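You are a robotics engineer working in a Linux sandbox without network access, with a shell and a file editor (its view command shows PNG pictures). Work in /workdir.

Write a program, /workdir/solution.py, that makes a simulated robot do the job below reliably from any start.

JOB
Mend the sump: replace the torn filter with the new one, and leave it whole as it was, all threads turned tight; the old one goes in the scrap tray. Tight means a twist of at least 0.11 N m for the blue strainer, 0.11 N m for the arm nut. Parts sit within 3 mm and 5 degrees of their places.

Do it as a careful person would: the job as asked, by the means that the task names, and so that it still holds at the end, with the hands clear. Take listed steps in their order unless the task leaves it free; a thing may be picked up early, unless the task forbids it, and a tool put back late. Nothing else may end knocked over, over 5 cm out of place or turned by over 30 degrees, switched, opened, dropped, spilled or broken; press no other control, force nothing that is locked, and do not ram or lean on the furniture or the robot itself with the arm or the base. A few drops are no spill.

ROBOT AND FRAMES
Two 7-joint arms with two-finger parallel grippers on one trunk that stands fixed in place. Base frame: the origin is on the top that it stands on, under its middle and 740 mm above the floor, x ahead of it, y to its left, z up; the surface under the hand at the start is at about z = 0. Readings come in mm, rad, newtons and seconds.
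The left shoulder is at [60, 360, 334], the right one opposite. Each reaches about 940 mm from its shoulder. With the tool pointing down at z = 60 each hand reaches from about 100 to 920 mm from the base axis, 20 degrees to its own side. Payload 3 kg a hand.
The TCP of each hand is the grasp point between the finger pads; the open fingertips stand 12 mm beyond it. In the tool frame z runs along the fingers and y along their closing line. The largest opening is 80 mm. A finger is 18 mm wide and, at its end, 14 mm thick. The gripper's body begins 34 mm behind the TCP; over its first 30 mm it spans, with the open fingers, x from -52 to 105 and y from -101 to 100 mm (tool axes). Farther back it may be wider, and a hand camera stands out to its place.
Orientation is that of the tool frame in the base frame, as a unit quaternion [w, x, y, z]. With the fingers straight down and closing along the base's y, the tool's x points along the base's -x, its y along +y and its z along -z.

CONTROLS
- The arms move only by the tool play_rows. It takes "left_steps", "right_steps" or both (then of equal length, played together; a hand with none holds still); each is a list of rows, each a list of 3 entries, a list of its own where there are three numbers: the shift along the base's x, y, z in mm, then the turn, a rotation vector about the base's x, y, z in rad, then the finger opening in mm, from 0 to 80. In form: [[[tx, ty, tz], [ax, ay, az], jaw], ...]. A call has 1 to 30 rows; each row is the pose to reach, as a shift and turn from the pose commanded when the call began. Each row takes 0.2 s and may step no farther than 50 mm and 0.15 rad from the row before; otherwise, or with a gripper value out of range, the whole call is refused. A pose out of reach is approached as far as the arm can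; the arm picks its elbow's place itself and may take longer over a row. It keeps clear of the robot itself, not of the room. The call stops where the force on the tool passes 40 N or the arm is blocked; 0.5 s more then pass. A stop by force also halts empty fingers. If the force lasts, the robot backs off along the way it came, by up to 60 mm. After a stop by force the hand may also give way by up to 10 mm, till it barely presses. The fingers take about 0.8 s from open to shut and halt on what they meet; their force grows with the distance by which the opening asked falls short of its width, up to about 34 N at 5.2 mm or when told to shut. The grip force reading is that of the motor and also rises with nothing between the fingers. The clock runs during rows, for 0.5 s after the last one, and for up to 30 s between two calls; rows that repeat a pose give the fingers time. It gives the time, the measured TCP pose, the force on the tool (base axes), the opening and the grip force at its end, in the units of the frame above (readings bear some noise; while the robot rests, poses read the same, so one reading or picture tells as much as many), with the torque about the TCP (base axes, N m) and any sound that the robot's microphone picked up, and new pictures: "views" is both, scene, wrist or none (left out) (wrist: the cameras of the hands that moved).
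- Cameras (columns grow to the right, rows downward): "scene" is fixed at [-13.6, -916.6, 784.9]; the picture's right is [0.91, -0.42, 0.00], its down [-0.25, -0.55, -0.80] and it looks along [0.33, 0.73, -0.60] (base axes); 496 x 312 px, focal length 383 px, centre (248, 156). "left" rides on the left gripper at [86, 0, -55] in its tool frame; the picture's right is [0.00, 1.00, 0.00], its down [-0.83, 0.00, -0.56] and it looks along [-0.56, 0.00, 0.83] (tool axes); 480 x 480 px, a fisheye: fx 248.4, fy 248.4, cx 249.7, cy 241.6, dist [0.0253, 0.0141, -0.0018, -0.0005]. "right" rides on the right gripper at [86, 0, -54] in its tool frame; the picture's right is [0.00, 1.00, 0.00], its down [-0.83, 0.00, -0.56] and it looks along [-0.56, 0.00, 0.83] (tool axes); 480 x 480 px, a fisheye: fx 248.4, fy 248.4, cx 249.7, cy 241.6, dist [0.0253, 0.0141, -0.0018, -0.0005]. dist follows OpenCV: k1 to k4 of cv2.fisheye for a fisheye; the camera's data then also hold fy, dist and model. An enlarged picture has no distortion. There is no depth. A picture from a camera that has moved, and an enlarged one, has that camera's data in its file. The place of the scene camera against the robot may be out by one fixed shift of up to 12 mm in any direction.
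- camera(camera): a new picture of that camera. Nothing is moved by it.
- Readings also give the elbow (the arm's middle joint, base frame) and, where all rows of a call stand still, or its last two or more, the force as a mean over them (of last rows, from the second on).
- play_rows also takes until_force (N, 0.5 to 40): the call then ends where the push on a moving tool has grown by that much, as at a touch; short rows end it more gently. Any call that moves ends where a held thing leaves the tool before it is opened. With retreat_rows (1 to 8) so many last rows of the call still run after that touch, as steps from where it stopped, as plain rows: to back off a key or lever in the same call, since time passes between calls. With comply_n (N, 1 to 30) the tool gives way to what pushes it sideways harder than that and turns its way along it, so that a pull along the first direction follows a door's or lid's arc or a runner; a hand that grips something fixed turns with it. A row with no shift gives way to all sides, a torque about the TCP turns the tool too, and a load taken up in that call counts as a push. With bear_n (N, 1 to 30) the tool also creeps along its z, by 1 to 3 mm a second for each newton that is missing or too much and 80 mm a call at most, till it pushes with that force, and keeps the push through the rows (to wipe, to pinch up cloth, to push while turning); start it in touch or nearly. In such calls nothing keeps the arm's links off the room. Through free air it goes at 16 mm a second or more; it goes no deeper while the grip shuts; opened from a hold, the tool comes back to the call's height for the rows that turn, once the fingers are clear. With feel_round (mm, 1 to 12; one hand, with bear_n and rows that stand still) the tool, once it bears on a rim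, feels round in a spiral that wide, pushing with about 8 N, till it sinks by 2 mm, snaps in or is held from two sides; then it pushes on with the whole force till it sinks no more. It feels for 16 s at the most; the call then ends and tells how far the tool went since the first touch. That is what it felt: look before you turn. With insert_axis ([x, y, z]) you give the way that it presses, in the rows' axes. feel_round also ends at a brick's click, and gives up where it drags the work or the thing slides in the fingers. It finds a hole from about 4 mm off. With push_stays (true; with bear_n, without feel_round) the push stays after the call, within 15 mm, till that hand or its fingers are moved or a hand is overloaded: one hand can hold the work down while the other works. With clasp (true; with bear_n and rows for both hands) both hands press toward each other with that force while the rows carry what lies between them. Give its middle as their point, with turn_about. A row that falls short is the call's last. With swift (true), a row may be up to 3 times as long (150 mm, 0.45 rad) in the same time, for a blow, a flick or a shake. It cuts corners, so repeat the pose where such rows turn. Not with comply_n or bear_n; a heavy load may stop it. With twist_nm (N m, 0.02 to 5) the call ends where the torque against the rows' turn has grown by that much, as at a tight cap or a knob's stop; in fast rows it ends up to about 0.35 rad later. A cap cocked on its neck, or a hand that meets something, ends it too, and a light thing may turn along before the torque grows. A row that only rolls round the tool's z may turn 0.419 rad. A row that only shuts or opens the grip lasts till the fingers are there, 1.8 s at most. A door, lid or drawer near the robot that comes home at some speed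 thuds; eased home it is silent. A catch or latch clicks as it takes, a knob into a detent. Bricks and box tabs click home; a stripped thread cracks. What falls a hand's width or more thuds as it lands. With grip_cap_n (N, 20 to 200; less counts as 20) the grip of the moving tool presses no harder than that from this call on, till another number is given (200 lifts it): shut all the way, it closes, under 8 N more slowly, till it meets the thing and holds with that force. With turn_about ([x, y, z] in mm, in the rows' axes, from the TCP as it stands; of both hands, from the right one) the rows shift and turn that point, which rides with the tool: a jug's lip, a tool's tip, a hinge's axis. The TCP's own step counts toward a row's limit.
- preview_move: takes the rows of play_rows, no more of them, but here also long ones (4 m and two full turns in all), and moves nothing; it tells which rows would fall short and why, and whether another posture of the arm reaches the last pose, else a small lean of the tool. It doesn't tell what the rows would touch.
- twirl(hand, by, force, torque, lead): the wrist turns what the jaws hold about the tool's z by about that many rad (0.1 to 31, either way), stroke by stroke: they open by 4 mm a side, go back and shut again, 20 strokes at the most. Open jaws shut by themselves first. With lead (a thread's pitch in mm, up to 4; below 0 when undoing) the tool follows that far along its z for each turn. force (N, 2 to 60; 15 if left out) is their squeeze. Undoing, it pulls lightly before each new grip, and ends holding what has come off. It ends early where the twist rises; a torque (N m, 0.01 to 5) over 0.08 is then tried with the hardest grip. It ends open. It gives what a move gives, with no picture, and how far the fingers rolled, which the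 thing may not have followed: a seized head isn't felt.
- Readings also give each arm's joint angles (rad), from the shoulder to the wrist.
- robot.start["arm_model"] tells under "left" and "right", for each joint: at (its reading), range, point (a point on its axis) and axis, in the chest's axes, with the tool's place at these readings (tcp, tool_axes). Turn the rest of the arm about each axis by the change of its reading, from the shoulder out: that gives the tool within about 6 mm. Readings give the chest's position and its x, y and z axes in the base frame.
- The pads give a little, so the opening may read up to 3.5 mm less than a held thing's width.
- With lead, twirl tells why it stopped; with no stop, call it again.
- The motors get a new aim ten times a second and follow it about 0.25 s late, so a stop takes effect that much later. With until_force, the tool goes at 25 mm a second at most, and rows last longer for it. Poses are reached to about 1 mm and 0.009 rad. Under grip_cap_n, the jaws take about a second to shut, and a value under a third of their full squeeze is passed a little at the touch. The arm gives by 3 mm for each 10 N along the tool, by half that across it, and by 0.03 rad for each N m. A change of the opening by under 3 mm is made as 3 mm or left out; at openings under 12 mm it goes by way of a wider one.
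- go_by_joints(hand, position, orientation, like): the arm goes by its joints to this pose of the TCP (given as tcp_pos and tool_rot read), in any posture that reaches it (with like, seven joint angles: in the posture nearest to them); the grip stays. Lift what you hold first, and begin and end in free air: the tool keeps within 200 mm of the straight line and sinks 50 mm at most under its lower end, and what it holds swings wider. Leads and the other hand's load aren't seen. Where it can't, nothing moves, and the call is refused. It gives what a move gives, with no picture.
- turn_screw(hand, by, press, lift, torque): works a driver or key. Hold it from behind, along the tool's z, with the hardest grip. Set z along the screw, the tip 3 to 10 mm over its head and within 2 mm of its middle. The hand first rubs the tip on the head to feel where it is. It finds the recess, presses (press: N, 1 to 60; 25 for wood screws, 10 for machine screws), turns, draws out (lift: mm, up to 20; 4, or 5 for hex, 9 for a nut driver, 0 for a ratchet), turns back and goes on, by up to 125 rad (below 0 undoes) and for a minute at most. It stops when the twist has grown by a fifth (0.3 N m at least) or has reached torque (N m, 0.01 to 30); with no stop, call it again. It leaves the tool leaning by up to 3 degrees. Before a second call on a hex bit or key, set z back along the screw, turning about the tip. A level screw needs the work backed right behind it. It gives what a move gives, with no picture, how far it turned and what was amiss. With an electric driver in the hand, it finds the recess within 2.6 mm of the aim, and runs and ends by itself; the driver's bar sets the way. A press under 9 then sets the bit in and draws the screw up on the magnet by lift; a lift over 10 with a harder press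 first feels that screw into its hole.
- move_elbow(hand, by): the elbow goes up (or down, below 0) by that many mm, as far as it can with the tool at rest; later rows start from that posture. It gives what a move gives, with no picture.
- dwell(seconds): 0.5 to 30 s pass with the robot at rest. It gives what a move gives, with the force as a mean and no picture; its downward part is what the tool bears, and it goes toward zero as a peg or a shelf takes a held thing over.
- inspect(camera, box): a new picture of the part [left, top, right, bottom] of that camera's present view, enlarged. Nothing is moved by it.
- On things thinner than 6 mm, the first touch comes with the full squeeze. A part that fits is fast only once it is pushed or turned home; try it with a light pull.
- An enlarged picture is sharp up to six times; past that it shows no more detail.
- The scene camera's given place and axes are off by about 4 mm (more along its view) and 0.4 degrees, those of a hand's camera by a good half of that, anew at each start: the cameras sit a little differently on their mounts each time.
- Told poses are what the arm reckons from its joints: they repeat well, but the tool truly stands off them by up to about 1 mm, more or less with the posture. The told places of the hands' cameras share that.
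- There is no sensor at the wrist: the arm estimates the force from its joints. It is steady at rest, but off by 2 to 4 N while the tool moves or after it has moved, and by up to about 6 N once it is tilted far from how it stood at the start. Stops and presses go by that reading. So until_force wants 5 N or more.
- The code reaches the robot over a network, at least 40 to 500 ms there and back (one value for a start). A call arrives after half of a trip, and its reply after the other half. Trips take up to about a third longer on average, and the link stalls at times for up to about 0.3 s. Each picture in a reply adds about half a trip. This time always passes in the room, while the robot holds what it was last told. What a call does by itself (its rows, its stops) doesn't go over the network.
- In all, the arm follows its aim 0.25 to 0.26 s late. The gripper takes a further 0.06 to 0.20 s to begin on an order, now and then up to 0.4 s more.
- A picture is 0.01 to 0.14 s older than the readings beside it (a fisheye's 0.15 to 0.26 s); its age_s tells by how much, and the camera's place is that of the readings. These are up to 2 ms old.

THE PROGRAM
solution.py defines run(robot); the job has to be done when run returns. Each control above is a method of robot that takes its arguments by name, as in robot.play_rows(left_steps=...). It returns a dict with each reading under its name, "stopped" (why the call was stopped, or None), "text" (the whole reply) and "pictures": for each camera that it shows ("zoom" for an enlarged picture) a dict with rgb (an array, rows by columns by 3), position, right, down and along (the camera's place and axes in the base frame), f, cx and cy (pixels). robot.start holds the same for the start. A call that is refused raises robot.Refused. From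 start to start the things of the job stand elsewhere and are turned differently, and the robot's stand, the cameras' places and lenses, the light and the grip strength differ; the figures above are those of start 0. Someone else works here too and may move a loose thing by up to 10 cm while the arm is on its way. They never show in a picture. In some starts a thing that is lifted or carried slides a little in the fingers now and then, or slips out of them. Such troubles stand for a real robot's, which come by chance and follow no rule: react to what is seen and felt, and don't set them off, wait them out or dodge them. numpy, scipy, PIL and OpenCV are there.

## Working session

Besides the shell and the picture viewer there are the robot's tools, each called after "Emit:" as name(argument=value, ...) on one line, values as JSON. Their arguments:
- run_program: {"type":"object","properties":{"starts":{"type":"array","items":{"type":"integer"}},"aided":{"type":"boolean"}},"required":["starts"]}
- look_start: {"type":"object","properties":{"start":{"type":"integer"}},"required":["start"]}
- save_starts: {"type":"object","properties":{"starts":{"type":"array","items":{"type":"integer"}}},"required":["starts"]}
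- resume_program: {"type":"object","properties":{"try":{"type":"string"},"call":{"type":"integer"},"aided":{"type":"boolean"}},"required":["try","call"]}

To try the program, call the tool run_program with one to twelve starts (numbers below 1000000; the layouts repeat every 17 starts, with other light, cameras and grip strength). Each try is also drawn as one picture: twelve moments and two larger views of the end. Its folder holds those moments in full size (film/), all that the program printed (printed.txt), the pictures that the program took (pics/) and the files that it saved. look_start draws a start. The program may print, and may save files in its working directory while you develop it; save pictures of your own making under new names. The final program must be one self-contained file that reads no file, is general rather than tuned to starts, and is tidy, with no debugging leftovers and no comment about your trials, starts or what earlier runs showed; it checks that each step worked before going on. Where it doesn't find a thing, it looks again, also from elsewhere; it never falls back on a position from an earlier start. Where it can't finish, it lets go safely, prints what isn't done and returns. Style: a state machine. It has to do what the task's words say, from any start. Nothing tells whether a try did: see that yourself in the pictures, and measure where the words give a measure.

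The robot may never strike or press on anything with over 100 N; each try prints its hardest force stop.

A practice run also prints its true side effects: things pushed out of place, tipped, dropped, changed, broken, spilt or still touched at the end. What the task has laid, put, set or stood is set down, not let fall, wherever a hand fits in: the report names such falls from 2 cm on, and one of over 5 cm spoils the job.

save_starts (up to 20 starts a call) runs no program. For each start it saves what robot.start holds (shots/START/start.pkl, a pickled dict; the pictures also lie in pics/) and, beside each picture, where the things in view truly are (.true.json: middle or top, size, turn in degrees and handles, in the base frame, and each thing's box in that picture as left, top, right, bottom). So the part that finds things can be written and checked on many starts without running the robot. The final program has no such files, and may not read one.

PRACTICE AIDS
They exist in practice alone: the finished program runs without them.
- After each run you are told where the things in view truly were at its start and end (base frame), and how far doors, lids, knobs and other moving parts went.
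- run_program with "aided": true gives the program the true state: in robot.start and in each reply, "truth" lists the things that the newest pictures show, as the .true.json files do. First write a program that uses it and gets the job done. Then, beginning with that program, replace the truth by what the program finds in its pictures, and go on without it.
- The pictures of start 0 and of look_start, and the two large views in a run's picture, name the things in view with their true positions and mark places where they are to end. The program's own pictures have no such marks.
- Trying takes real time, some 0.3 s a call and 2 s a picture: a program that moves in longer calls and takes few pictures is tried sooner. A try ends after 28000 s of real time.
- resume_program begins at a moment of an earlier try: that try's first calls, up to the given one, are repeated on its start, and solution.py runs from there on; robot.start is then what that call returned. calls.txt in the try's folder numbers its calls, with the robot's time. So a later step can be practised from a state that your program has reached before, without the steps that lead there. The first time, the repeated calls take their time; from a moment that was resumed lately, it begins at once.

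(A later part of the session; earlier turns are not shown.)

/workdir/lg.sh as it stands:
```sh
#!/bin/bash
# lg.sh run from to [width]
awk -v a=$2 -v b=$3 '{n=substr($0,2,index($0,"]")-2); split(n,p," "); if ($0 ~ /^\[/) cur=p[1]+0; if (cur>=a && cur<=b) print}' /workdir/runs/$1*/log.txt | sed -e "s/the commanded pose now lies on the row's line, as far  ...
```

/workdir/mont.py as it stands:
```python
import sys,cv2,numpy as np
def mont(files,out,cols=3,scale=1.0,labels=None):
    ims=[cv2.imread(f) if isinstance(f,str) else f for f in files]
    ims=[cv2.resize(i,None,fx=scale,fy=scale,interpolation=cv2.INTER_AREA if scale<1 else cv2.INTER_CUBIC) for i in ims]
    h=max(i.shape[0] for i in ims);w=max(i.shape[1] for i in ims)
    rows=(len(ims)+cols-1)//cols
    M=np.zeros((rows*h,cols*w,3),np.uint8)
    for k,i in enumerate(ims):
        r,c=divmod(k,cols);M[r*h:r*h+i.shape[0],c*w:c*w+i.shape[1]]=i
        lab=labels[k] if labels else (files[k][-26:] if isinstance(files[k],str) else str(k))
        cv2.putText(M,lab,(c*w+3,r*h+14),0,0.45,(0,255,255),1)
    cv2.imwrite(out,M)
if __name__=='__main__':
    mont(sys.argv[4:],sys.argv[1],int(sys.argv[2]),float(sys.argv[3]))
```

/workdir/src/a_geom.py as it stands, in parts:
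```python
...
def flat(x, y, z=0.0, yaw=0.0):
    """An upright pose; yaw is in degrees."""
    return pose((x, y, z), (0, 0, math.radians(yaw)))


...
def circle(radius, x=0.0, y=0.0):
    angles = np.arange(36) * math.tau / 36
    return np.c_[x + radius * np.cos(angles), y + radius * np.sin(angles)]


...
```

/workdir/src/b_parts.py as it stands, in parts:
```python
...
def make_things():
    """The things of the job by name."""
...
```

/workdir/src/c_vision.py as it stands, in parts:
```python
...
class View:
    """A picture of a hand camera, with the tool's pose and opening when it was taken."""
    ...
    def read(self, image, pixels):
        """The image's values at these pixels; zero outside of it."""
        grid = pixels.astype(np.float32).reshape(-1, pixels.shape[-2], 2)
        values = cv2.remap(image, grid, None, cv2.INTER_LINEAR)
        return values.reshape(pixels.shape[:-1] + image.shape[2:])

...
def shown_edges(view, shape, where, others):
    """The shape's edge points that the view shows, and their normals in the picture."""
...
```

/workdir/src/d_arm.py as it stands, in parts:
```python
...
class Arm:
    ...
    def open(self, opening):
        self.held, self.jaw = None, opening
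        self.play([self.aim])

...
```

```bash
cd /workdir && ./lg.sh 015 227 440 175 | grep -v "follow . 2 " | sed 's/ J \[[^]]*\]//'
```

```text
[227 364.4] follow r 30 (578.0 -486.6 383.6 y-2.1 l0.5) F [-2.3,0.6,-1.6] Tz 0.01 o 63.7 
[228 369.3] follow r 22 (59.6 -780.2 449.3 y-89.7 l0.2) F [-0.6,-0.5,-0.2] Tz 0.11 o 63.7 
[229 374.3] follow l 22 (319.3 -9.4 97.8 y-90.1 l0.3) F [1.3,1.7,3.1] Tz 0.05 o 67.4 
[234 380.1] feel l 7 {uf: 7.0} (319.6 -9.7 64.3 y-90.1 l0.3) F [0.3,1.4,3.1] Tz 0.04 o 67.4 
[235 382.1] shut l 2 (319.5 -9.7 64.3 y-90.1 l0.3) F [0.24,1.43,3.13] Tz 0.04 o 47.3 
[236 386.1] feel l 17 {uf: 20} (319.6 -9.9 142.0 y-90.1 l0.3) F [-1.0,-0.8,-2.0] Tz -0.18 o 47.3 
[236 386.1] spot [torn filter:None,[<left (320.1 -10.2 64.0 y-90.0 l0.0) 0.00>,<right (363.1 -411.1 56.0 y35.4 l20.0) 0.04>],[320.1 -10.2 142. ]] -> (500.0 -180.0 0.0 y-0.0 l0
[237 390.3] follow l 17 (500.0 -179.5 125.0 y-96.2 l0.2) F [0.1,-0.2,2.1] Tz 0.0 o 47.3 
[238 390.3] look check_grip torn filter believed (500.1 -179.5 73.0 y-96.2 l0.2) true [500.0,-180.0,101.0] -96.0 0 [73.0,130.0]
[238 390.3] check_grip [left] -> . 0.0s
[239 395.3] feel l 22 {uf: 7.0} (500.0 -180.3 52.1 y-96.2 l0.2) F [-0.8,1.6,1.5] Tz -0.04 o 47.3 ["row 22: FORCE; "]
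[240 396.3] open l 1 (499.9 -180.3 52.0 y-96.2 l0.2) F [-0.66,1.53,1.15] Tz -0.03 o 62.3 
[241 398.2] feel l 7 {uf: 10} (499.7 -179.2 82.6 y-96.2 l0.2) F [-0.1,0.2,-1.9] Tz -0.15 o 62.3 
[241 398.2] set_down [left,(500.0 -180.0 0.0 y-0.0 l0.0)] -> None 0.1s
[241 398.2] plan [torn filter:(500.1 -180.3 0.0 y-96.2 l0.0),(363.1 -411.1 4.0 y84.2 l0.0),False] -> [<right (500.1 -180.3 52.0 y67.2 l20.0) 0.04>,None] 0.1s
[242 404.5] follow l 28 (423.6 570.7 450.2 y30.0 l0.4) F [0.3,-2.3,0.9] Tz 0.0 o 62.3 
[243 409.8] follow r 20 (489.2 -196.6 168.4 y63.5 l19.7) F [0.6,-0.4,-2.4] Tz 0.06 o 67.7 
[245 411.6] look sight
[245 411.6] sight [right,torn filter:(499.8 -181.2 0.0 y-9.7 l0.0)] -> None 0.1s ('true',[500.0,-180.0,29.0],-96.0,0)
[246 413.1] follow r 4 (500.3 -180.9 91.4 y67.6 l20.3) F [1.4,-2.3,-2.3] Tz 0.08 o 67.7 
[247 413.1] look sight
[247 413.1] sight [right,torn filter:(499.8 -180.9 -0.0 y44.7 l0.0)] -> None 0.0s ('true',[500.0,-180.0,29.0],-96.0,0)
[251 418.1] feel r 7 {uf: 7.0} (499.7 -180.5 51.5 y67.6 l20.1) F [0.6,-0.3,-0.8] Tz 0.25 o 67.7 
[252 419.9] shut r 2 (500.4 -180.6 51.5 y67.6 l20.3) F [0.26,-1.66,-0.74] Tz 0.18 o 46.6 
[253 421.3] feel r 4 {uf: 20} (500.2 -180.5 63.6 y67.6 l20.1) F [0.5,-1.4,-4.0] Tz -0.05 o 46.6 
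[253 421.3] fetch [torn filter:None,(363.1 -411.1 4.0 y84.2 l0.0)] -> right 0.7s
[254 424.3] follow r 12 (363.3 -411.5 124.7 y35.9 l20.3) F [-1.5,-0.2,-4.5] Tz -0.1 o 46.6 
[255 424.3] look check_grip torn filter believed (362.8 -411.4 72.7 y35.9 l0.5) true [364.0,-412.0,102.0] -128.0 0 [73.0,130.0]
[255 424.3] check_grip [right] -> . 0.0s
[256 429.0] feel r 21 {uf: 7.0} (363.7 -411.2 55.3 y35.9 l20.2) F [1.2,-0.6,-2.4] Tz -0.02 o 46.6 ["row 20: FORCE; "]
[257 430.2] open r 1 (363.7 -411.2 55.3 y35.9 l20.2) F [1.14,-0.83,-2.9] Tz -0.01 o 62.5 
[258 432.2] feel r 7 {uf: 10} (363.1 -411.0 85.5 y35.9 l20.2) F [1.1,0.5,-3.5] Tz -0.2 o 62.5 
[258 432.2] set_down [right,(363.1 -411.1 4.0 y84.2 l0.0)] -> None 0.1s
[258 432.2] STATE FILTER_IN
[258 432.2] plan [filter:(250.2 -311.3 0.0 y-6.0 l0.0),(320.1 -10.2 12.0 y0.0 l0.0),True] -> [<left (250.2 -311.3 52.0 y-119.2 l20.0) 0.04>,<left (320.1 -10.2 64.0 y-90.0 l0.0
[259 437.6] follow r 24 (60.4 -780.0 449.6 y-89.7 l0.3) F [-0.7,-0.1,-0.9] Tz 0.03 o 62.5 
[260 443.7] follow l 25 (250.1 -310.9 162.4 y-119.3 l20.2) F [-0.9,1.4,0.2] Tz -0.03 o 68.3 
[261 443.7] look sight
[261 443.7] sight [left,filter:(253.4 -308.4 -0.0 y99.6 l0.0)] -> None 0.0s ('true',[252.0,-309.0,29.0],118.0,0)
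[262 445.2] follow l 4 (249.6 -311.1 91.8 y-119.3 l20.2) F [-1.9,0.8,1.1] Tz 0.02 o 68.3 
[263 445.2] look sight
[263 445.2] sight [left,filter:(252.9 -308.3 -0.0 y-166.6 l0.0)] -> None 0.1s ('true',[252.0,-309.0,29.0],118.0,0)
[268 451.1] feel l 7 {uf: 7.0} (252.6 -307.9 52.1 y-119.2 l20.3) F [-0.4,0.0,-0.2] Tz 0.06 o 68.3 
[269 453.2] shut l 2 (252.6 -307.8 52.1 y-119.2 l20.3) F [-0.44,0.13,-0.08] Tz 0.05 o 47.2 
[270 454.6] feel l 4 {uf: 20} (252.4 -307.9 64.1 y-119.2 l20.3) F [-0.1,-0.4,-2.4] Tz -0.06 o 47.2 
[270 454.6] spot [filter:None,[<left (252.9 -308.3 52.0 y-119.2 l20.0) 0.04>,<left (320.1 -10.2 64.0 y-90.0 l0.0) 0.00>],[ 252.9 -308.3 64. ]] -> (260.0 -280.0 0.0 y-0.0 l0.0)
[271 456.2] follow l 5 (259.5 -279.4 125.2 y-117.8 l20.3) F [-1.0,0.7,0.5] Tz -0.02 o 47.2 
[272 456.2] look check_grip filter believed (259.5 -279.7 73.2 y-117.8 l0.3) true [259.0,-281.0,102.0] 119.0 0 [73.0,130.0]
[272 456.2] check_grip [left] -> . 0.0s
[273 461.2] feel l 22 {uf: 7.0} (259.5 -280.2 51.9 y-117.8 l20.3) F [-0.1,1.8,1.4] Tz 0.09 o 47.2 ["row 22: FORCE; "]
[274 462.4] open l 1 (259.5 -279.7 51.8 y-118.0 l20.3) F [0.24,1.41,0.51] Tz -0.03 o 62.2 
[275 464.4] feel l 7 {uf: 10} (259.5 -279.4 81.9 y-117.8 l20.3) F [-0.1,0.6,-2.1] Tz -0.09 o 62.2 
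[275 464.4] set_down [left,(260.0 -280.0 0.0 y-0.0 l0.0)] -> None 0.1s
[275 464.4] plan [filter:(259.6 -280.6 0.0 y-117.8 l0.0),(320.1 -10.2 12.0 y0.0 l0.0),True] -> [<left (259.6 -280.6 52.0 y-117.7 l0.0) 0.00>,None] 0.0s
[276 466.8] follow l 6 (259.0 -279.8 162.0 y-117.7 l0.3) F [-0.9,0.0,-0.5] Tz -0.08 o 68.2 
[277 466.8] look sight
[277 466.8] sight [left,filter:(259.7 -280.6 0.0 y-157.9 l0.0)] -> None 0.0s ('true',[260.0,-281.0,29.0],119.0,0)
[278 468.3] follow l 4 (259.0 -280.6 91.6 y-117.7 l0.3) F [0.7,0.7,0.7] Tz -0.11 o 68.2 
[279 468.3] look sight
[279 468.3] sight [left,filter:(259.9 -280.4 0.0 y156.5 l0.0)] -> None 0.1s ('true',[260.0,-281.0,29.0],119.0,0)
[282 472.3] feel l 7 {uf: 7.0} (259.9 -280.6 51.7 y-117.7 l0.3) F [2.3,0.8,1.5] Tz 0.0 o 68.2 
[283 474.1] shut l 2 (260.0 -280.6 51.8 y-117.7 l0.3) F [2.13,0.51,1.53] Tz 0.01 o 47.2 
[284 475.5] feel l 4 {uf: 20} (259.5 -280.3 64.2 y-117.7 l0.5) F [0.9,1.4,-1.6] Tz -0.14 o 47.2 
[284 475.5] fetch [filter:None,(320.1 -10.2 12.0 y0.0 l0.0)] -> left 0.5s
[285 479.7] follow l 18 (319.7 -10.3 125.1 y-90.2 l0.3) F [-1.3,0.5,2.5] Tz -0.07 o 47.2 
[286 479.7] look check_grip filter believed (320.0 -10.3 73.1 y-90.2 l0.3) true [320.0,-10.0,102.0] 147.0 0 [73.0,131.0]
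[286 479.7] check_grip [left] -> . 0.0s
[288 482.5] feel l 6 {uf: 7.0} (319.8 -10.4 106.0 y-90.2 l0.3) F [-1.5,0.6,0.3] Tz -0.19 o 47.2 
[290 486.6] feel l 13 {uf: 7.0} (320.5 -11.1 63.6 y-90.2 l0.3) F [0.5,1.1,3.5] Tz -0.03 o 47.2 ["row 13: FORCE; "]
[290 486.6] insert [left] -> None 0.1s
[291 487.6] open l 1 (320.5 -11.1 63.5 y-90.2 l0.3) F [0.56,0.67,3.3] Tz -0.03 o 62.2 
[292 489.6] feel l 7 {uf: 10} (320.4 -10.6 93.5 y-90.2 l0.3) F [-0.4,0.8,-1.0] Tz -0.03 o 62.2 
[293 490.7] follow l 3 (320.2 -10.9 96.8 y-90.2 l0.3) F [-1.05,0.78,-1.04] Tz -0.13 o 62.2 
[294 490.7] look fit
[294 490.7] STATE SCREEN_IN
[294 490.7] plan [steel screen:(320.6 239.1 0.0 y0.4 l0.0),(320.1 -50.2 70.0 y0.0 l0.0),True] -> [<right (320.6 236.1 17.5 y90.4 l0.0) 0.01>,None] 0.0s
[295 496.0] follow l 23 (423.4 569.9 450.4 y30.0 l0.3) F [0.0,0.6,-0.5] Tz -0.18 o 62.2 
[296 502.6] follow r 30 (607.5 -161.6 353.4 y37.1 l0.6) F [-1.9,-0.3,-2.1] Tz 0.03 o 70.6 
[297 507.2] follow r 20 (320.8 236.4 126.9 y90.6 l0.5) F [-2.3,0.1,0.5] Tz 0.03 o 70.6 
[298 507.2] look sight
[298 507.2] sight [right,steel screen:(320.8 239.0 0.0 y0.2 l0.0)] -> None 0.1s ('true',[322.0,240.0,11.0],-90.0,0)
[300 508.3] look sight
[300 508.3] sight [right,steel screen:(320.7 238.9 0.0 y0.2 l0.0)] -> None 0.2s ('true',[322.0,240.0,11.0],-90.0,0)
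[301 510.2] follow r 5 (320.8 236.3 38.7 y90.6 l0.5) F [0.1,1.5,0.0] Tz 0.17 o 70.6 
[305 515.0] feel r 7 {uf: 7.0} (321.1 236.0 17.2 y90.6 l0.5) F [-2.5,-1.7,-2.1] Tz 0.16 o 70.6 
[306 516.4] shut r 2 (321.0 236.1 17.2 y90.6 l0.5) F [-2.5,-1.75,-1.76] Tz 0.25 o 49.7 
[307 517.8] feel r 4 {uf: 20} (320.6 235.7 29.1 y90.6 l0.5) F [-0.4,0.1,-1.9] Tz -0.07 o 49.7 
[307 517.8] fetch [steel screen:None,(320.1 -50.2 70.0 y0.0 l0.0)] -> right 0.4s
[308 521.1] follow r 14 (320.2 -53.9 180.2 y90.5 l0.4) F [-0.6,0.0,-2.0] Tz -0.03 o 49.7 
[309 521.1] look check_grip steel screen believed (320.1 -51.0 162.7 y0.5 l0.4) true [321.0,-50.0,174.0] -90.0 0 [163.0,184.0]
[309 521.1] check_grip [right] -> . 0.0s
[314 528.3] feel r 13 {uf: 7.0} (319.5 -53.6 133.4 y90.6 l0.4) F [-1.0,-0.5,-2.8] Tz 0.03 o 49.7 
[316 532.7] feel r 14 {uf: 7.0} (320.0 -53.3 86.7 y90.6 l0.4) F [-3.0,-0.4,1.3] Tz 0.02 o 49.7 ["row 14: FORCE; "]
[316 532.7] insert [right] -> None 0.1s
[317 533.6] open r 1 (319.9 -54.2 86.6 y90.6 l0.4) F [-1.55,1.03,-0.62] Tz 0.1 o 63.7 
[318 535.6] feel r 7 {uf: 10} (319.7 -54.0 116.9 y90.6 l0.4) F [-0.2,0.0,-3.4] Tz -0.13 o 63.7 
[319 536.8] follow r 3 (319.8 -54.1 118.8 y90.6 l0.4) F [0.77,-0.58,-1.93] Tz 0.03 o 63.7 
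[320 536.8] look fit
[320 536.8] STATE STRAINER_IN
[320 536.8] plan [blue strainer:(140.4 -119.9 0.0 y-125.3 l0.0),(320.1 -10.2 47.0 y0.0 l0.0),True] -> [<left (140.4 -119.9 45.0 y-125.5 l0.0) 0.00>,None] 0.0s
[321 542.5] follow r 25 (229.9 -740.7 402.9 y-58.6 l0.5) F [-2.4,0.1,-1.9] Tz -0.11 o 63.7 
[322 544.2] follow r 6 (59.1 -780.0 450.5 y-89.7 l0.5) F [-1.0,-1.4,-1.0] Tz 0.06 o 63.7 
[323 549.5] follow l 23 (159.0 -115.2 316.0 y-122.2 l0.4) F [1.6,0.0,1.1] Tz -0.11 o 53.2 
[324 551.5] follow l 7 (139.5 -119.8 155.0 y-125.5 l0.3) F [0.5,0.2,-0.1] Tz -0.02 o 53.2 
[325 551.5] look sight
[325 551.5] sight [left,blue strainer:(141.0 -119.4 0.0 y-142.2 l0.0)] -> None 0.0s ('true',[141.0,-120.0,25.0],-171.0,0)
[326 553.0] follow l 4 (139.9 -120.0 86.4 y-125.4 l0.3) F [-0.3,0.2,1.6] Tz -0.04 o 53.2 
[327 553.0] look sight
[327 553.0] sight [left,blue strainer:(141.0 -119.5 0.0 y-157.1 l0.0)] -> None 0.0s ('true',[141.0,-120.0,25.0],-171.0,0)
[332 559.0] feel l 7 {uf: 7.0} (141.2 -118.5 45.2 y-125.4 l0.3) F [-0.4,1.3,3.6] Tz 0.03 o 53.2 
[333 560.3] shut l 2 (141.1 -118.4 45.2 y-125.4 l0.3) F [-0.43,1.34,3.71] Tz 0.03 o 32.5 
[334 561.7] feel l 4 {uf: 20} (141.0 -118.5 57.5 y-125.4 l0.3) F [0.6,1.0,-1.5] Tz -0.12 o 32.5 
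[334 561.7] fetch [blue strainer:None,(320.1 -10.2 47.0 y0.0 l0.0)] -> left 0.2s
[335 565.9] follow l 18 (319.4 -9.8 132.5 y-45.0 l0.4) F [1.1,-1.4,-0.6] Tz -0.01 o 32.5 
[336 565.9] look check_grip blue strainer believed (319.7 -9.7 87.5 y-45.0 l0.4) true [321.0,-11.0,112.0] -91.0 0 [87.0,137.0]
[336 565.9] check_grip [left] -> . 0.0s
[341 571.2] feel l 4 {uf: 7.0} (319.8 -10.7 121.2 y-45.0 l0.4) F [-0.7,-1.8,0.4] Tz -0.02 o 32.5 
[346 577.4] feel l 9 {uf: 7.0} (319.0 -9.4 95.3 y-45.0 l0.5) F [-1.4,0.3,2.6] Tz -0.02 o 32.5 ["row 9: FORCE; "]
[346 577.4] insert [left] -> None 0.1s
[347 580.1] twist l 11 {'twist_nm': 0.35} (320.2 -9.4 94.5 y-135.3 l0.3) F [1.6,2.5,0.5] Tz -0.01 o 32.5 
[348 581.5] open l 1 (320.2 -9.4 94.4 y-135.2 l0.5) F [-0.36,0.1,3.0] Tz -0.01 o 44.5 
[349 583.0] twist l 5 (319.6 -9.8 95.4 y-44.4 l0.5) F [-1.3,0.7,1.1] Tz -0.15 o 44.5 
[353 587.3] shut l 2 (320.1 -10.3 94.5 y-45.0 l0.4) F [-0.88,1.81,0.25] Tz -0.09 o 32.5 
[354 590.0] twist l 11 {'twist_nm': 0.35} (319.1 -10.7 93.3 y-135.3 l0.4) F [-1.7,-1.9,-0.2] Tz 0.0 o 32.5 
[355 591.0] open l 1 (320.8 -10.2 94.3 y-135.0 l0.4) F [-0.81,-0.8,-1.29] Tz -0.06 o 44.5 
[356 592.6] twist l 5 (320.7 -10.6 94.5 y-44.6 l0.3) F [-0.8,0.6,1.2] Tz -0.12 o 44.5 
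[361 597.6] shut l 2 (320.4 -10.6 93.3 y-44.9 l0.4) F [0.62,1.51,0.8] Tz -0.05 o 32.5 
[362 600.1] twist l 10 {'twist_nm': 0.35} (319.0 -10.7 92.4 y-135.5 l0.5) F [-2.1,-3.3,1.9] Tz 0.07 o 32.5 
[363 601.1] open l 1 (320.5 -10.1 93.6 y-135.0 l0.5) F [-0.03,-1.8,0.91] Tz 0.0 o 44.5 
[364 602.6] twist l 5 (320.7 -10.3 93.7 y-44.6 l0.2) F [-0.6,-0.8,1.0] Tz -0.12 o 44.5 
[369 607.9] shut l 2 (320.2 -10.3 92.5 y-45.2 l0.2) F [-0.08,-1.43,1.61] Tz -0.07 o 32.5 
[370 608.8] twist l 10 {'twist_nm': 0.35} (320.4 -10.6 92.6 y-51.8 l0.2) F [1.0,0.8,1.9] Tz -0.56 o 32.6 ['row 3: the torque grew by the amoun
[370 608.8] screw_in [left] -> None 0.1s
[371 609.8] open l 1 (320.3 -10.5 92.4 y-51.1 l0.1) F [0.41,1.1,0.06] Tz -0.11 o 47.5 
[372 611.8] feel l 7 {uf: 10} (320.0 -9.8 122.4 y-51.1 l0.2) F [-1.3,0.8,-2.8] Tz -0.13 o 47.5 
[373 612.9] follow l 3 (320.1 -10.0 125.4 y-51.1 l0.2) F [-2.11,1.15,-3.31] Tz -0.06 o 47.5 
[374 612.9] look fit
[374 612.9] STATE ARM_ON
[374 612.9] plan [spray arm:(560.6 -301.0 0.0 y-30.0 l0.0),(320.1 -95.2 112.0 y0.0 l0.0),True] -> [<right (560.6 -301.0 15.0 y60.0 l0.0) 0.00>,None] 0.0s
[375 617.4] follow l 19 (423.8 569.9 450.2 y30.9 l0.4) F [1.9,-1.9,0.1] Tz -0.15 o 47.5 
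[376 622.2] follow r 21 (560.0 -300.4 124.9 y60.4 l0.4) F [-2.9,-1.2,-0.8] Tz 0.11 o 59.8 
[377 622.2] look sight
[377 622.2] sight [right,spray arm:(561.3 -301.8 0.0 y-30.3 l0.0)] -> None 0.1s ('true',[562.0,-300.0,11.0],-120.0,0)
[379 623.3] look sight
[379 623.3] sight [right,spray arm:(560.2 -302.1 0.0 y-30.1 l0.0)] -> None 0.1s ('true',[562.0,-300.0,11.0],-120.0,0)
[380 625.0] follow r 5 (559.7 -302.2 40.4 y60.3 l0.6) F [-2.7,-0.1,0.5] Tz 0.11 o 59.8 
[384 630.2] feel r 8 {uf: 7.0} (559.8 -301.9 15.4 y60.3 l0.6) F [0.2,-0.2,-0.2] Tz 0.06 o 59.8 
[385 632.0] shut r 2 (559.8 -302.0 15.5 y60.3 l0.7) F [-0.05,-0.17,0.12] Tz 0.03 o 40.0 
[386 633.4] feel r 4 {uf: 20} (559.3 -302.0 27.6 y60.3 l0.7) F [-2.3,0.4,-2.5] Tz -0.19 o 40.0 
[386 633.4] fetch [spray arm:None,(320.1 -95.2 112.0 y0.0 l0.0)] -> right 0.2s
[387 637.0] follow r 15 (319.4 -96.0 178.2 y90.3 l0.7) F [-1.6,0.0,-0.8] Tz 0.03 o 40.0 
[388 637.0] look check_grip spray arm believed (319.3 -96.1 163.2 y0.3 l0.7) true [320.0,-93.0,174.0] -90.0 0 [162.0,186.0]
[388 637.0] check_grip [right] -> . 0.0s
[393 643.1] feel r 8 {uf: 7.0} (319.8 -95.7 154.4 y90.3 l0.7) F [-0.5,0.9,-1.4] Tz 0.07 o 40.0 
[395 645.4] feel r 10 {uf: 7.0} (320.4 -95.0 150.2 y90.3 l0.7) F [-1.5,1.3,-0.7] Tz 0.17 o 39.8 ["row 4: FORCE; "]
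[396 649.9] insert r 5 {'bear_n': 8,'feel_round': 4} (319.4 -96.9 126.9 y90.3 l0.3) F [-1.5,0.12,2.93] Tz 0.06 o 39.8 ['the right tool went s
[397 651.1] feel r 3 {uf: 7.0} (319.4 -96.9 126.9 y90.3 l0.3) F [-0.3,-0.3,-1.0] Tz 0.09 o 39.8 ["row 3: FORCE; "]
[397 651.1] insert [right] -> None 0.1s
[398 652.0] open r 1 (319.5 -96.9 126.8 y90.3 l0.3) F [-0.08,0.02,-1.7] Tz 0.07 o 53.9 
[399 654.0] feel r 7 {uf: 10} (318.8 -96.9 156.6 y90.3 l0.3) F [-2.0,0.3,-1.5] Tz -0.04 o 53.9 
[400 655.2] follow r 3 (319.0 -97.2 161.9 y90.3 l0.3) F [-0.96,0.85,-0.7] Tz -0.22 o 53.9 
[401 655.2] look fit
[401 655.2] STATE NUT_ON
[401 655.2] plan [arm nut:(439.8 -259.7 0.0 y59.6 l0.0),(320.1 -95.2 135.0 y0.0 l0.0),True] -> [<right (439.8 -259.7 14.5 y59.8 l0.0) 0.00>,None] 0.0s
[402 657.6] follow r 8 (439.6 -259.9 124.6 y59.9 l0.3) F [-1.0,-0.9,-0.9] Tz -0.08 o 50.9 
[403 657.6] look sight
[403 657.6] sight [right,arm nut:(438.5 -262.5 -0.0 y94.7 l0.0)] -> None 0.0s ('true',[440.0,-261.0,11.0],-124.0,0)
[405 658.7] look sight
[405 658.7] sight [right,arm nut:(437.5 -263.0 -0.0 y134.1 l0.0)] -> None 0.0s ('true',[440.0,-261.0,11.0],-124.0,0)
[406 660.4] follow r 5 (437.0 -263.3 39.2 y59.8 l0.1) F [-0.8,-1.1,-0.4] Tz 0.1 o 50.9 
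[410 665.4] feel r 8 {uf: 7.0} (437.0 -262.7 14.5 y59.8 l0.1) F [-0.1,-1.5,-0.1] Tz 0.15 o 50.9 
[411 667.3] shut r 2 (437.0 -262.7 14.6 y59.8 l0.1) F [-0.19,-1.52,0.01] Tz 0.16 o 31.2 
[412 668.7] feel r 4 {uf: 20} (437.4 -263.3 26.7 y59.8 l0.1) F [-1.0,-1.1,-2.3] Tz 0.01 o 31.2 
[412 668.7] fetch [arm nut:None,(320.1 -95.2 135.0 y0.0 l0.0)] -> right 0.2s
[413 673.8] follow r 23 (319.6 -95.3 177.1 y-179.8 l0.4) F [-1.7,-0.3,-1.8] Tz 0.02 o 31.2 
[414 673.8] look check_grip arm nut believed (319.5 -95.2 162.6 y-179.8 l0.4) true [317.0,-96.0,173.0] -4.0 0 [163.0,184.0]
[414 673.8] check_grip [right] -> . 0.0s
[416 676.3] feel r 4 {uf: 7.0} (320.0 -95.3 166.2 y-179.4 l0.3) F [-0.3,-0.8,-0.8] Tz 0.12 o 31.2 
[421 681.4] feel r 4 {uf: 7.0} (319.8 -95.2 163.4 y-179.4 l0.3) F [-0.5,-1.7,-1.7] Tz 0.17 o 31.2 ["row 4: FORCE; "]
[421 681.4] insert [right] -> None 0.1s
[422 685.5] twist r 17 {'twist_nm': 0.35} (319.7 -95.7 163.3 y27.7 l0.1) F [-3.2,0.6,-0.9] Tz 0.18 o 31.2 
[423 686.6] twist r 3 {'twist_nm': 0.35} (319.7 -95.7 163.3 y0.6 l0.2) F [-1.8,0.9,-1.3] Tz 0.0 o 31.2 
[424 687.6] open r 1 (319.7 -95.7 163.3 y0.7 l0.2) F [-1.81,0.91,-1.19] Tz -0.03 o 43.2 
[425 689.6] twist r 7 (319.7 -95.3 163.3 y141.1 l0.0) F [-1.0,-1.1,-1.7] Tz 0.01 o 43.2 
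[426 690.5] twist r 2 (319.6 -95.2 163.3 y-179.1 l0.2) F [0.6,-0.2,-2.8] Tz 0.01 o 43.2 
[428 692.9] shut r 2 (319.9 -95.2 162.3 y-179.7 l0.2) F [0.72,0.08,-2.74] Tz 0.02 o 0.0 
[428 692.9] Traceback (most recent call last):
 File "solution.py",line 1380,in run
 else: work_through(job,state)
 ~~~~~~~~~~~~^^^^^^^^^^^^
 File "solution.py",line 1287,in work_through
 state = job.step(state)
 File "solution.py",line 1365,in step
 return _step(self,state)
 File "solution.py",line 1280,in step
 work[state]()
 ~~~~~~~~~~~^^
 File "solution.py",line 1278,in <lambda>
 State.NUT_ON: lambda: self.fit("arm nut"),
 ~~~~~~~~^^^^^^^^^^^
 File "solution.py",line 1255,in fit
 self.screw_in(arm)
 ~~~~~~~~~~~~~^^^^^
 File "solution.py",line 1349,in g
 t0 = time.process_time(); r = f(self,*a,**k)
 ~^^^^^^^^^^^^^^^
 File "solution.py",line 1147,in screw_in
 self.new_grip(arm,high,low,high,thing.pitch * stroke / 360)
 ~~~~~~~~~~~~~^^^^^^^^^^^^^^^^^^^^^^^^^^^^^^^^^^^^^^^^^^^^^^^^^^
 File "solution.py",line 1116,in new_grip
 raise Trouble(f"the fingers didn't get hold of the {thing.name} again")
<run_path>.Trouble: the fingers didn't get hold of the arm nut again

[429 692.9] look run
[430 692.9] look run
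```

```bash
cd /workdir && cat >> dv.py <<'EOF'
def load(f):
    if not f.endswith('.pkl'):
        r,n=f.split(':'); f=glob.glob(f'/workdir/runs/{int(r):03d}_*/v{int(n):03d}.pkl')[0]
    d=pickle.load(open(f,'rb')); v=View(d['picture'],d['tool'],d['opening'],d['mount']); v.d=d; v.file=f
    return v
def truepose(v,name,things):
    t=v.d['truth'].get(name)
    if t is None: return None
    th=things[name]
    return flat(t['centre'][0],t['centre'][1],t['foot_top_z'][0],t['yaw']+(0 if name=='scrap tray' else 90))
def zoom(v,items,others=(),k=5,size=620,centre=None,mark=True):
    allp=[]
    for sh,w in items:
        p,px,n=shown_edges(v,sh,w,[o for o in list(items)+list(others) if o[0] is not sh]); allp+=list(px)
    c=np.mean([np.min(allp,0),np.max(allp,0)],0) if centre is None else np.array(centre,float)
    M=np.array([[k,0,size/2-k*c[0]],[0,k,size/2-k*c[1]]],float)
    im=cv2.warpAffine(v.picture['rgb'][:,:,::-1],M,(size,size),flags=cv2.INTER_CUBIC)
    im=(np.clip(im/max(np.percentile(im,97),1),0,1)**0.75*255).astype(np.uint8)
    if mark:
        for u in np.array(allp)@M[:,:2].T+M[:,2]: cv2.circle(im,tuple(np.round(u*8).astype(int)),8,(0,255,255),-1,cv2.LINE_AA,3)
    return im
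EOF
python3 - <<'EOF'
exec(open('dv.py').read())
T=make_things()
ims=[]
for f,name,k in [('15:403','arm nut',10),('15:405','arm nut',9),('15:414','arm nut',5),('15:325','blue strainer',7),('15:327','blue strainer',4),('15:207','blue strainer',4)]:
    v=load(f); ims.append(zoom(v,[(T[name].shape,truepose(v,name,T))],k=k,size=520))
mont(ims,'tmp/a.png',3)
EOF
```

```text
(no output)
```

View /workdir/tmp/a.png

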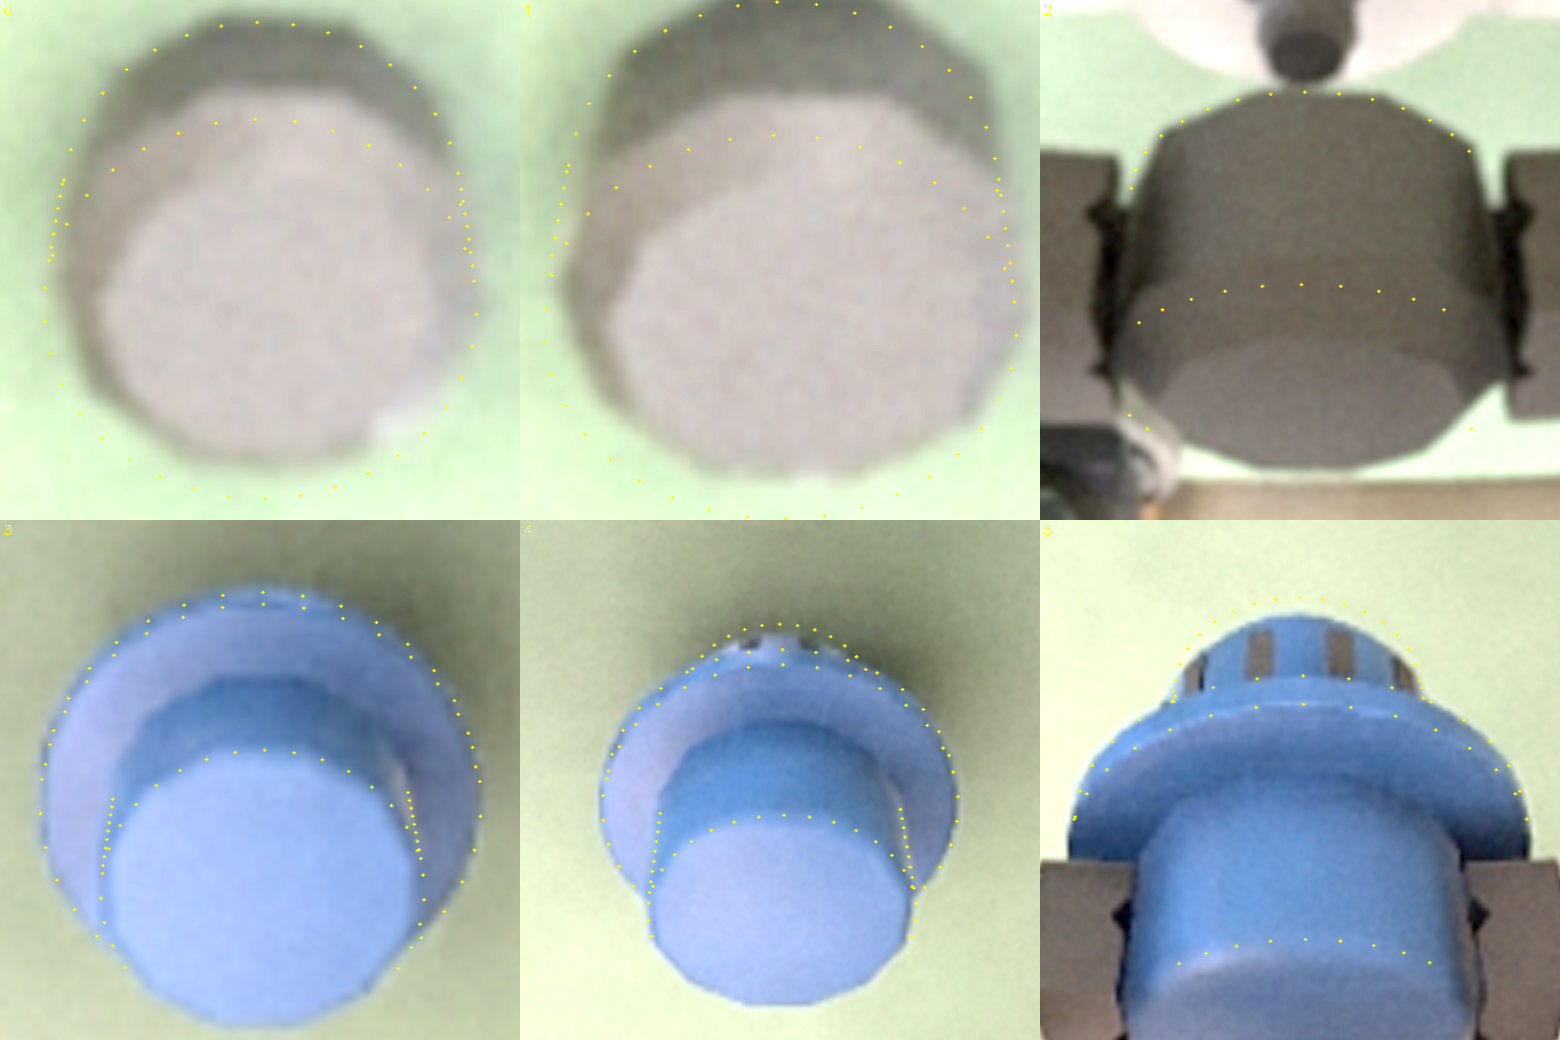

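```bash
cd /workdir && python3 - <<'EOF'
exec(open('dv.py').read())
T=make_things()
ims=[]
for f,name,k in [('15:377','spray arm',1.9),('15:379','spray arm',4),('15:388','spray arm',3),('15:298','steel screen',2.2),('15:300','steel screen',2.0),('15:223','steel screen',1.6)]:
    v=load(f); ims.append(zoom(v,[(T[name].shape,truepose(v,name,T))],k=k,size=600))
mont(ims,'tmp/a.png',3)
ims=[]
for f,name,k in [('15:277','filter',6),('15:279','filter',4),('15:286','filter',2.5),('15:245','torn filter',6),('15:3','scrap tray',4.5),('15:255','scrap tray',2.2)]:
    v=load(f); ims.append(zoom(v,[(T[name].shape,truepose(v,name,T))],k=k,size=520))
mont(ims,'tmp/b.png',3)
EOF
```

```text
(no output)
```

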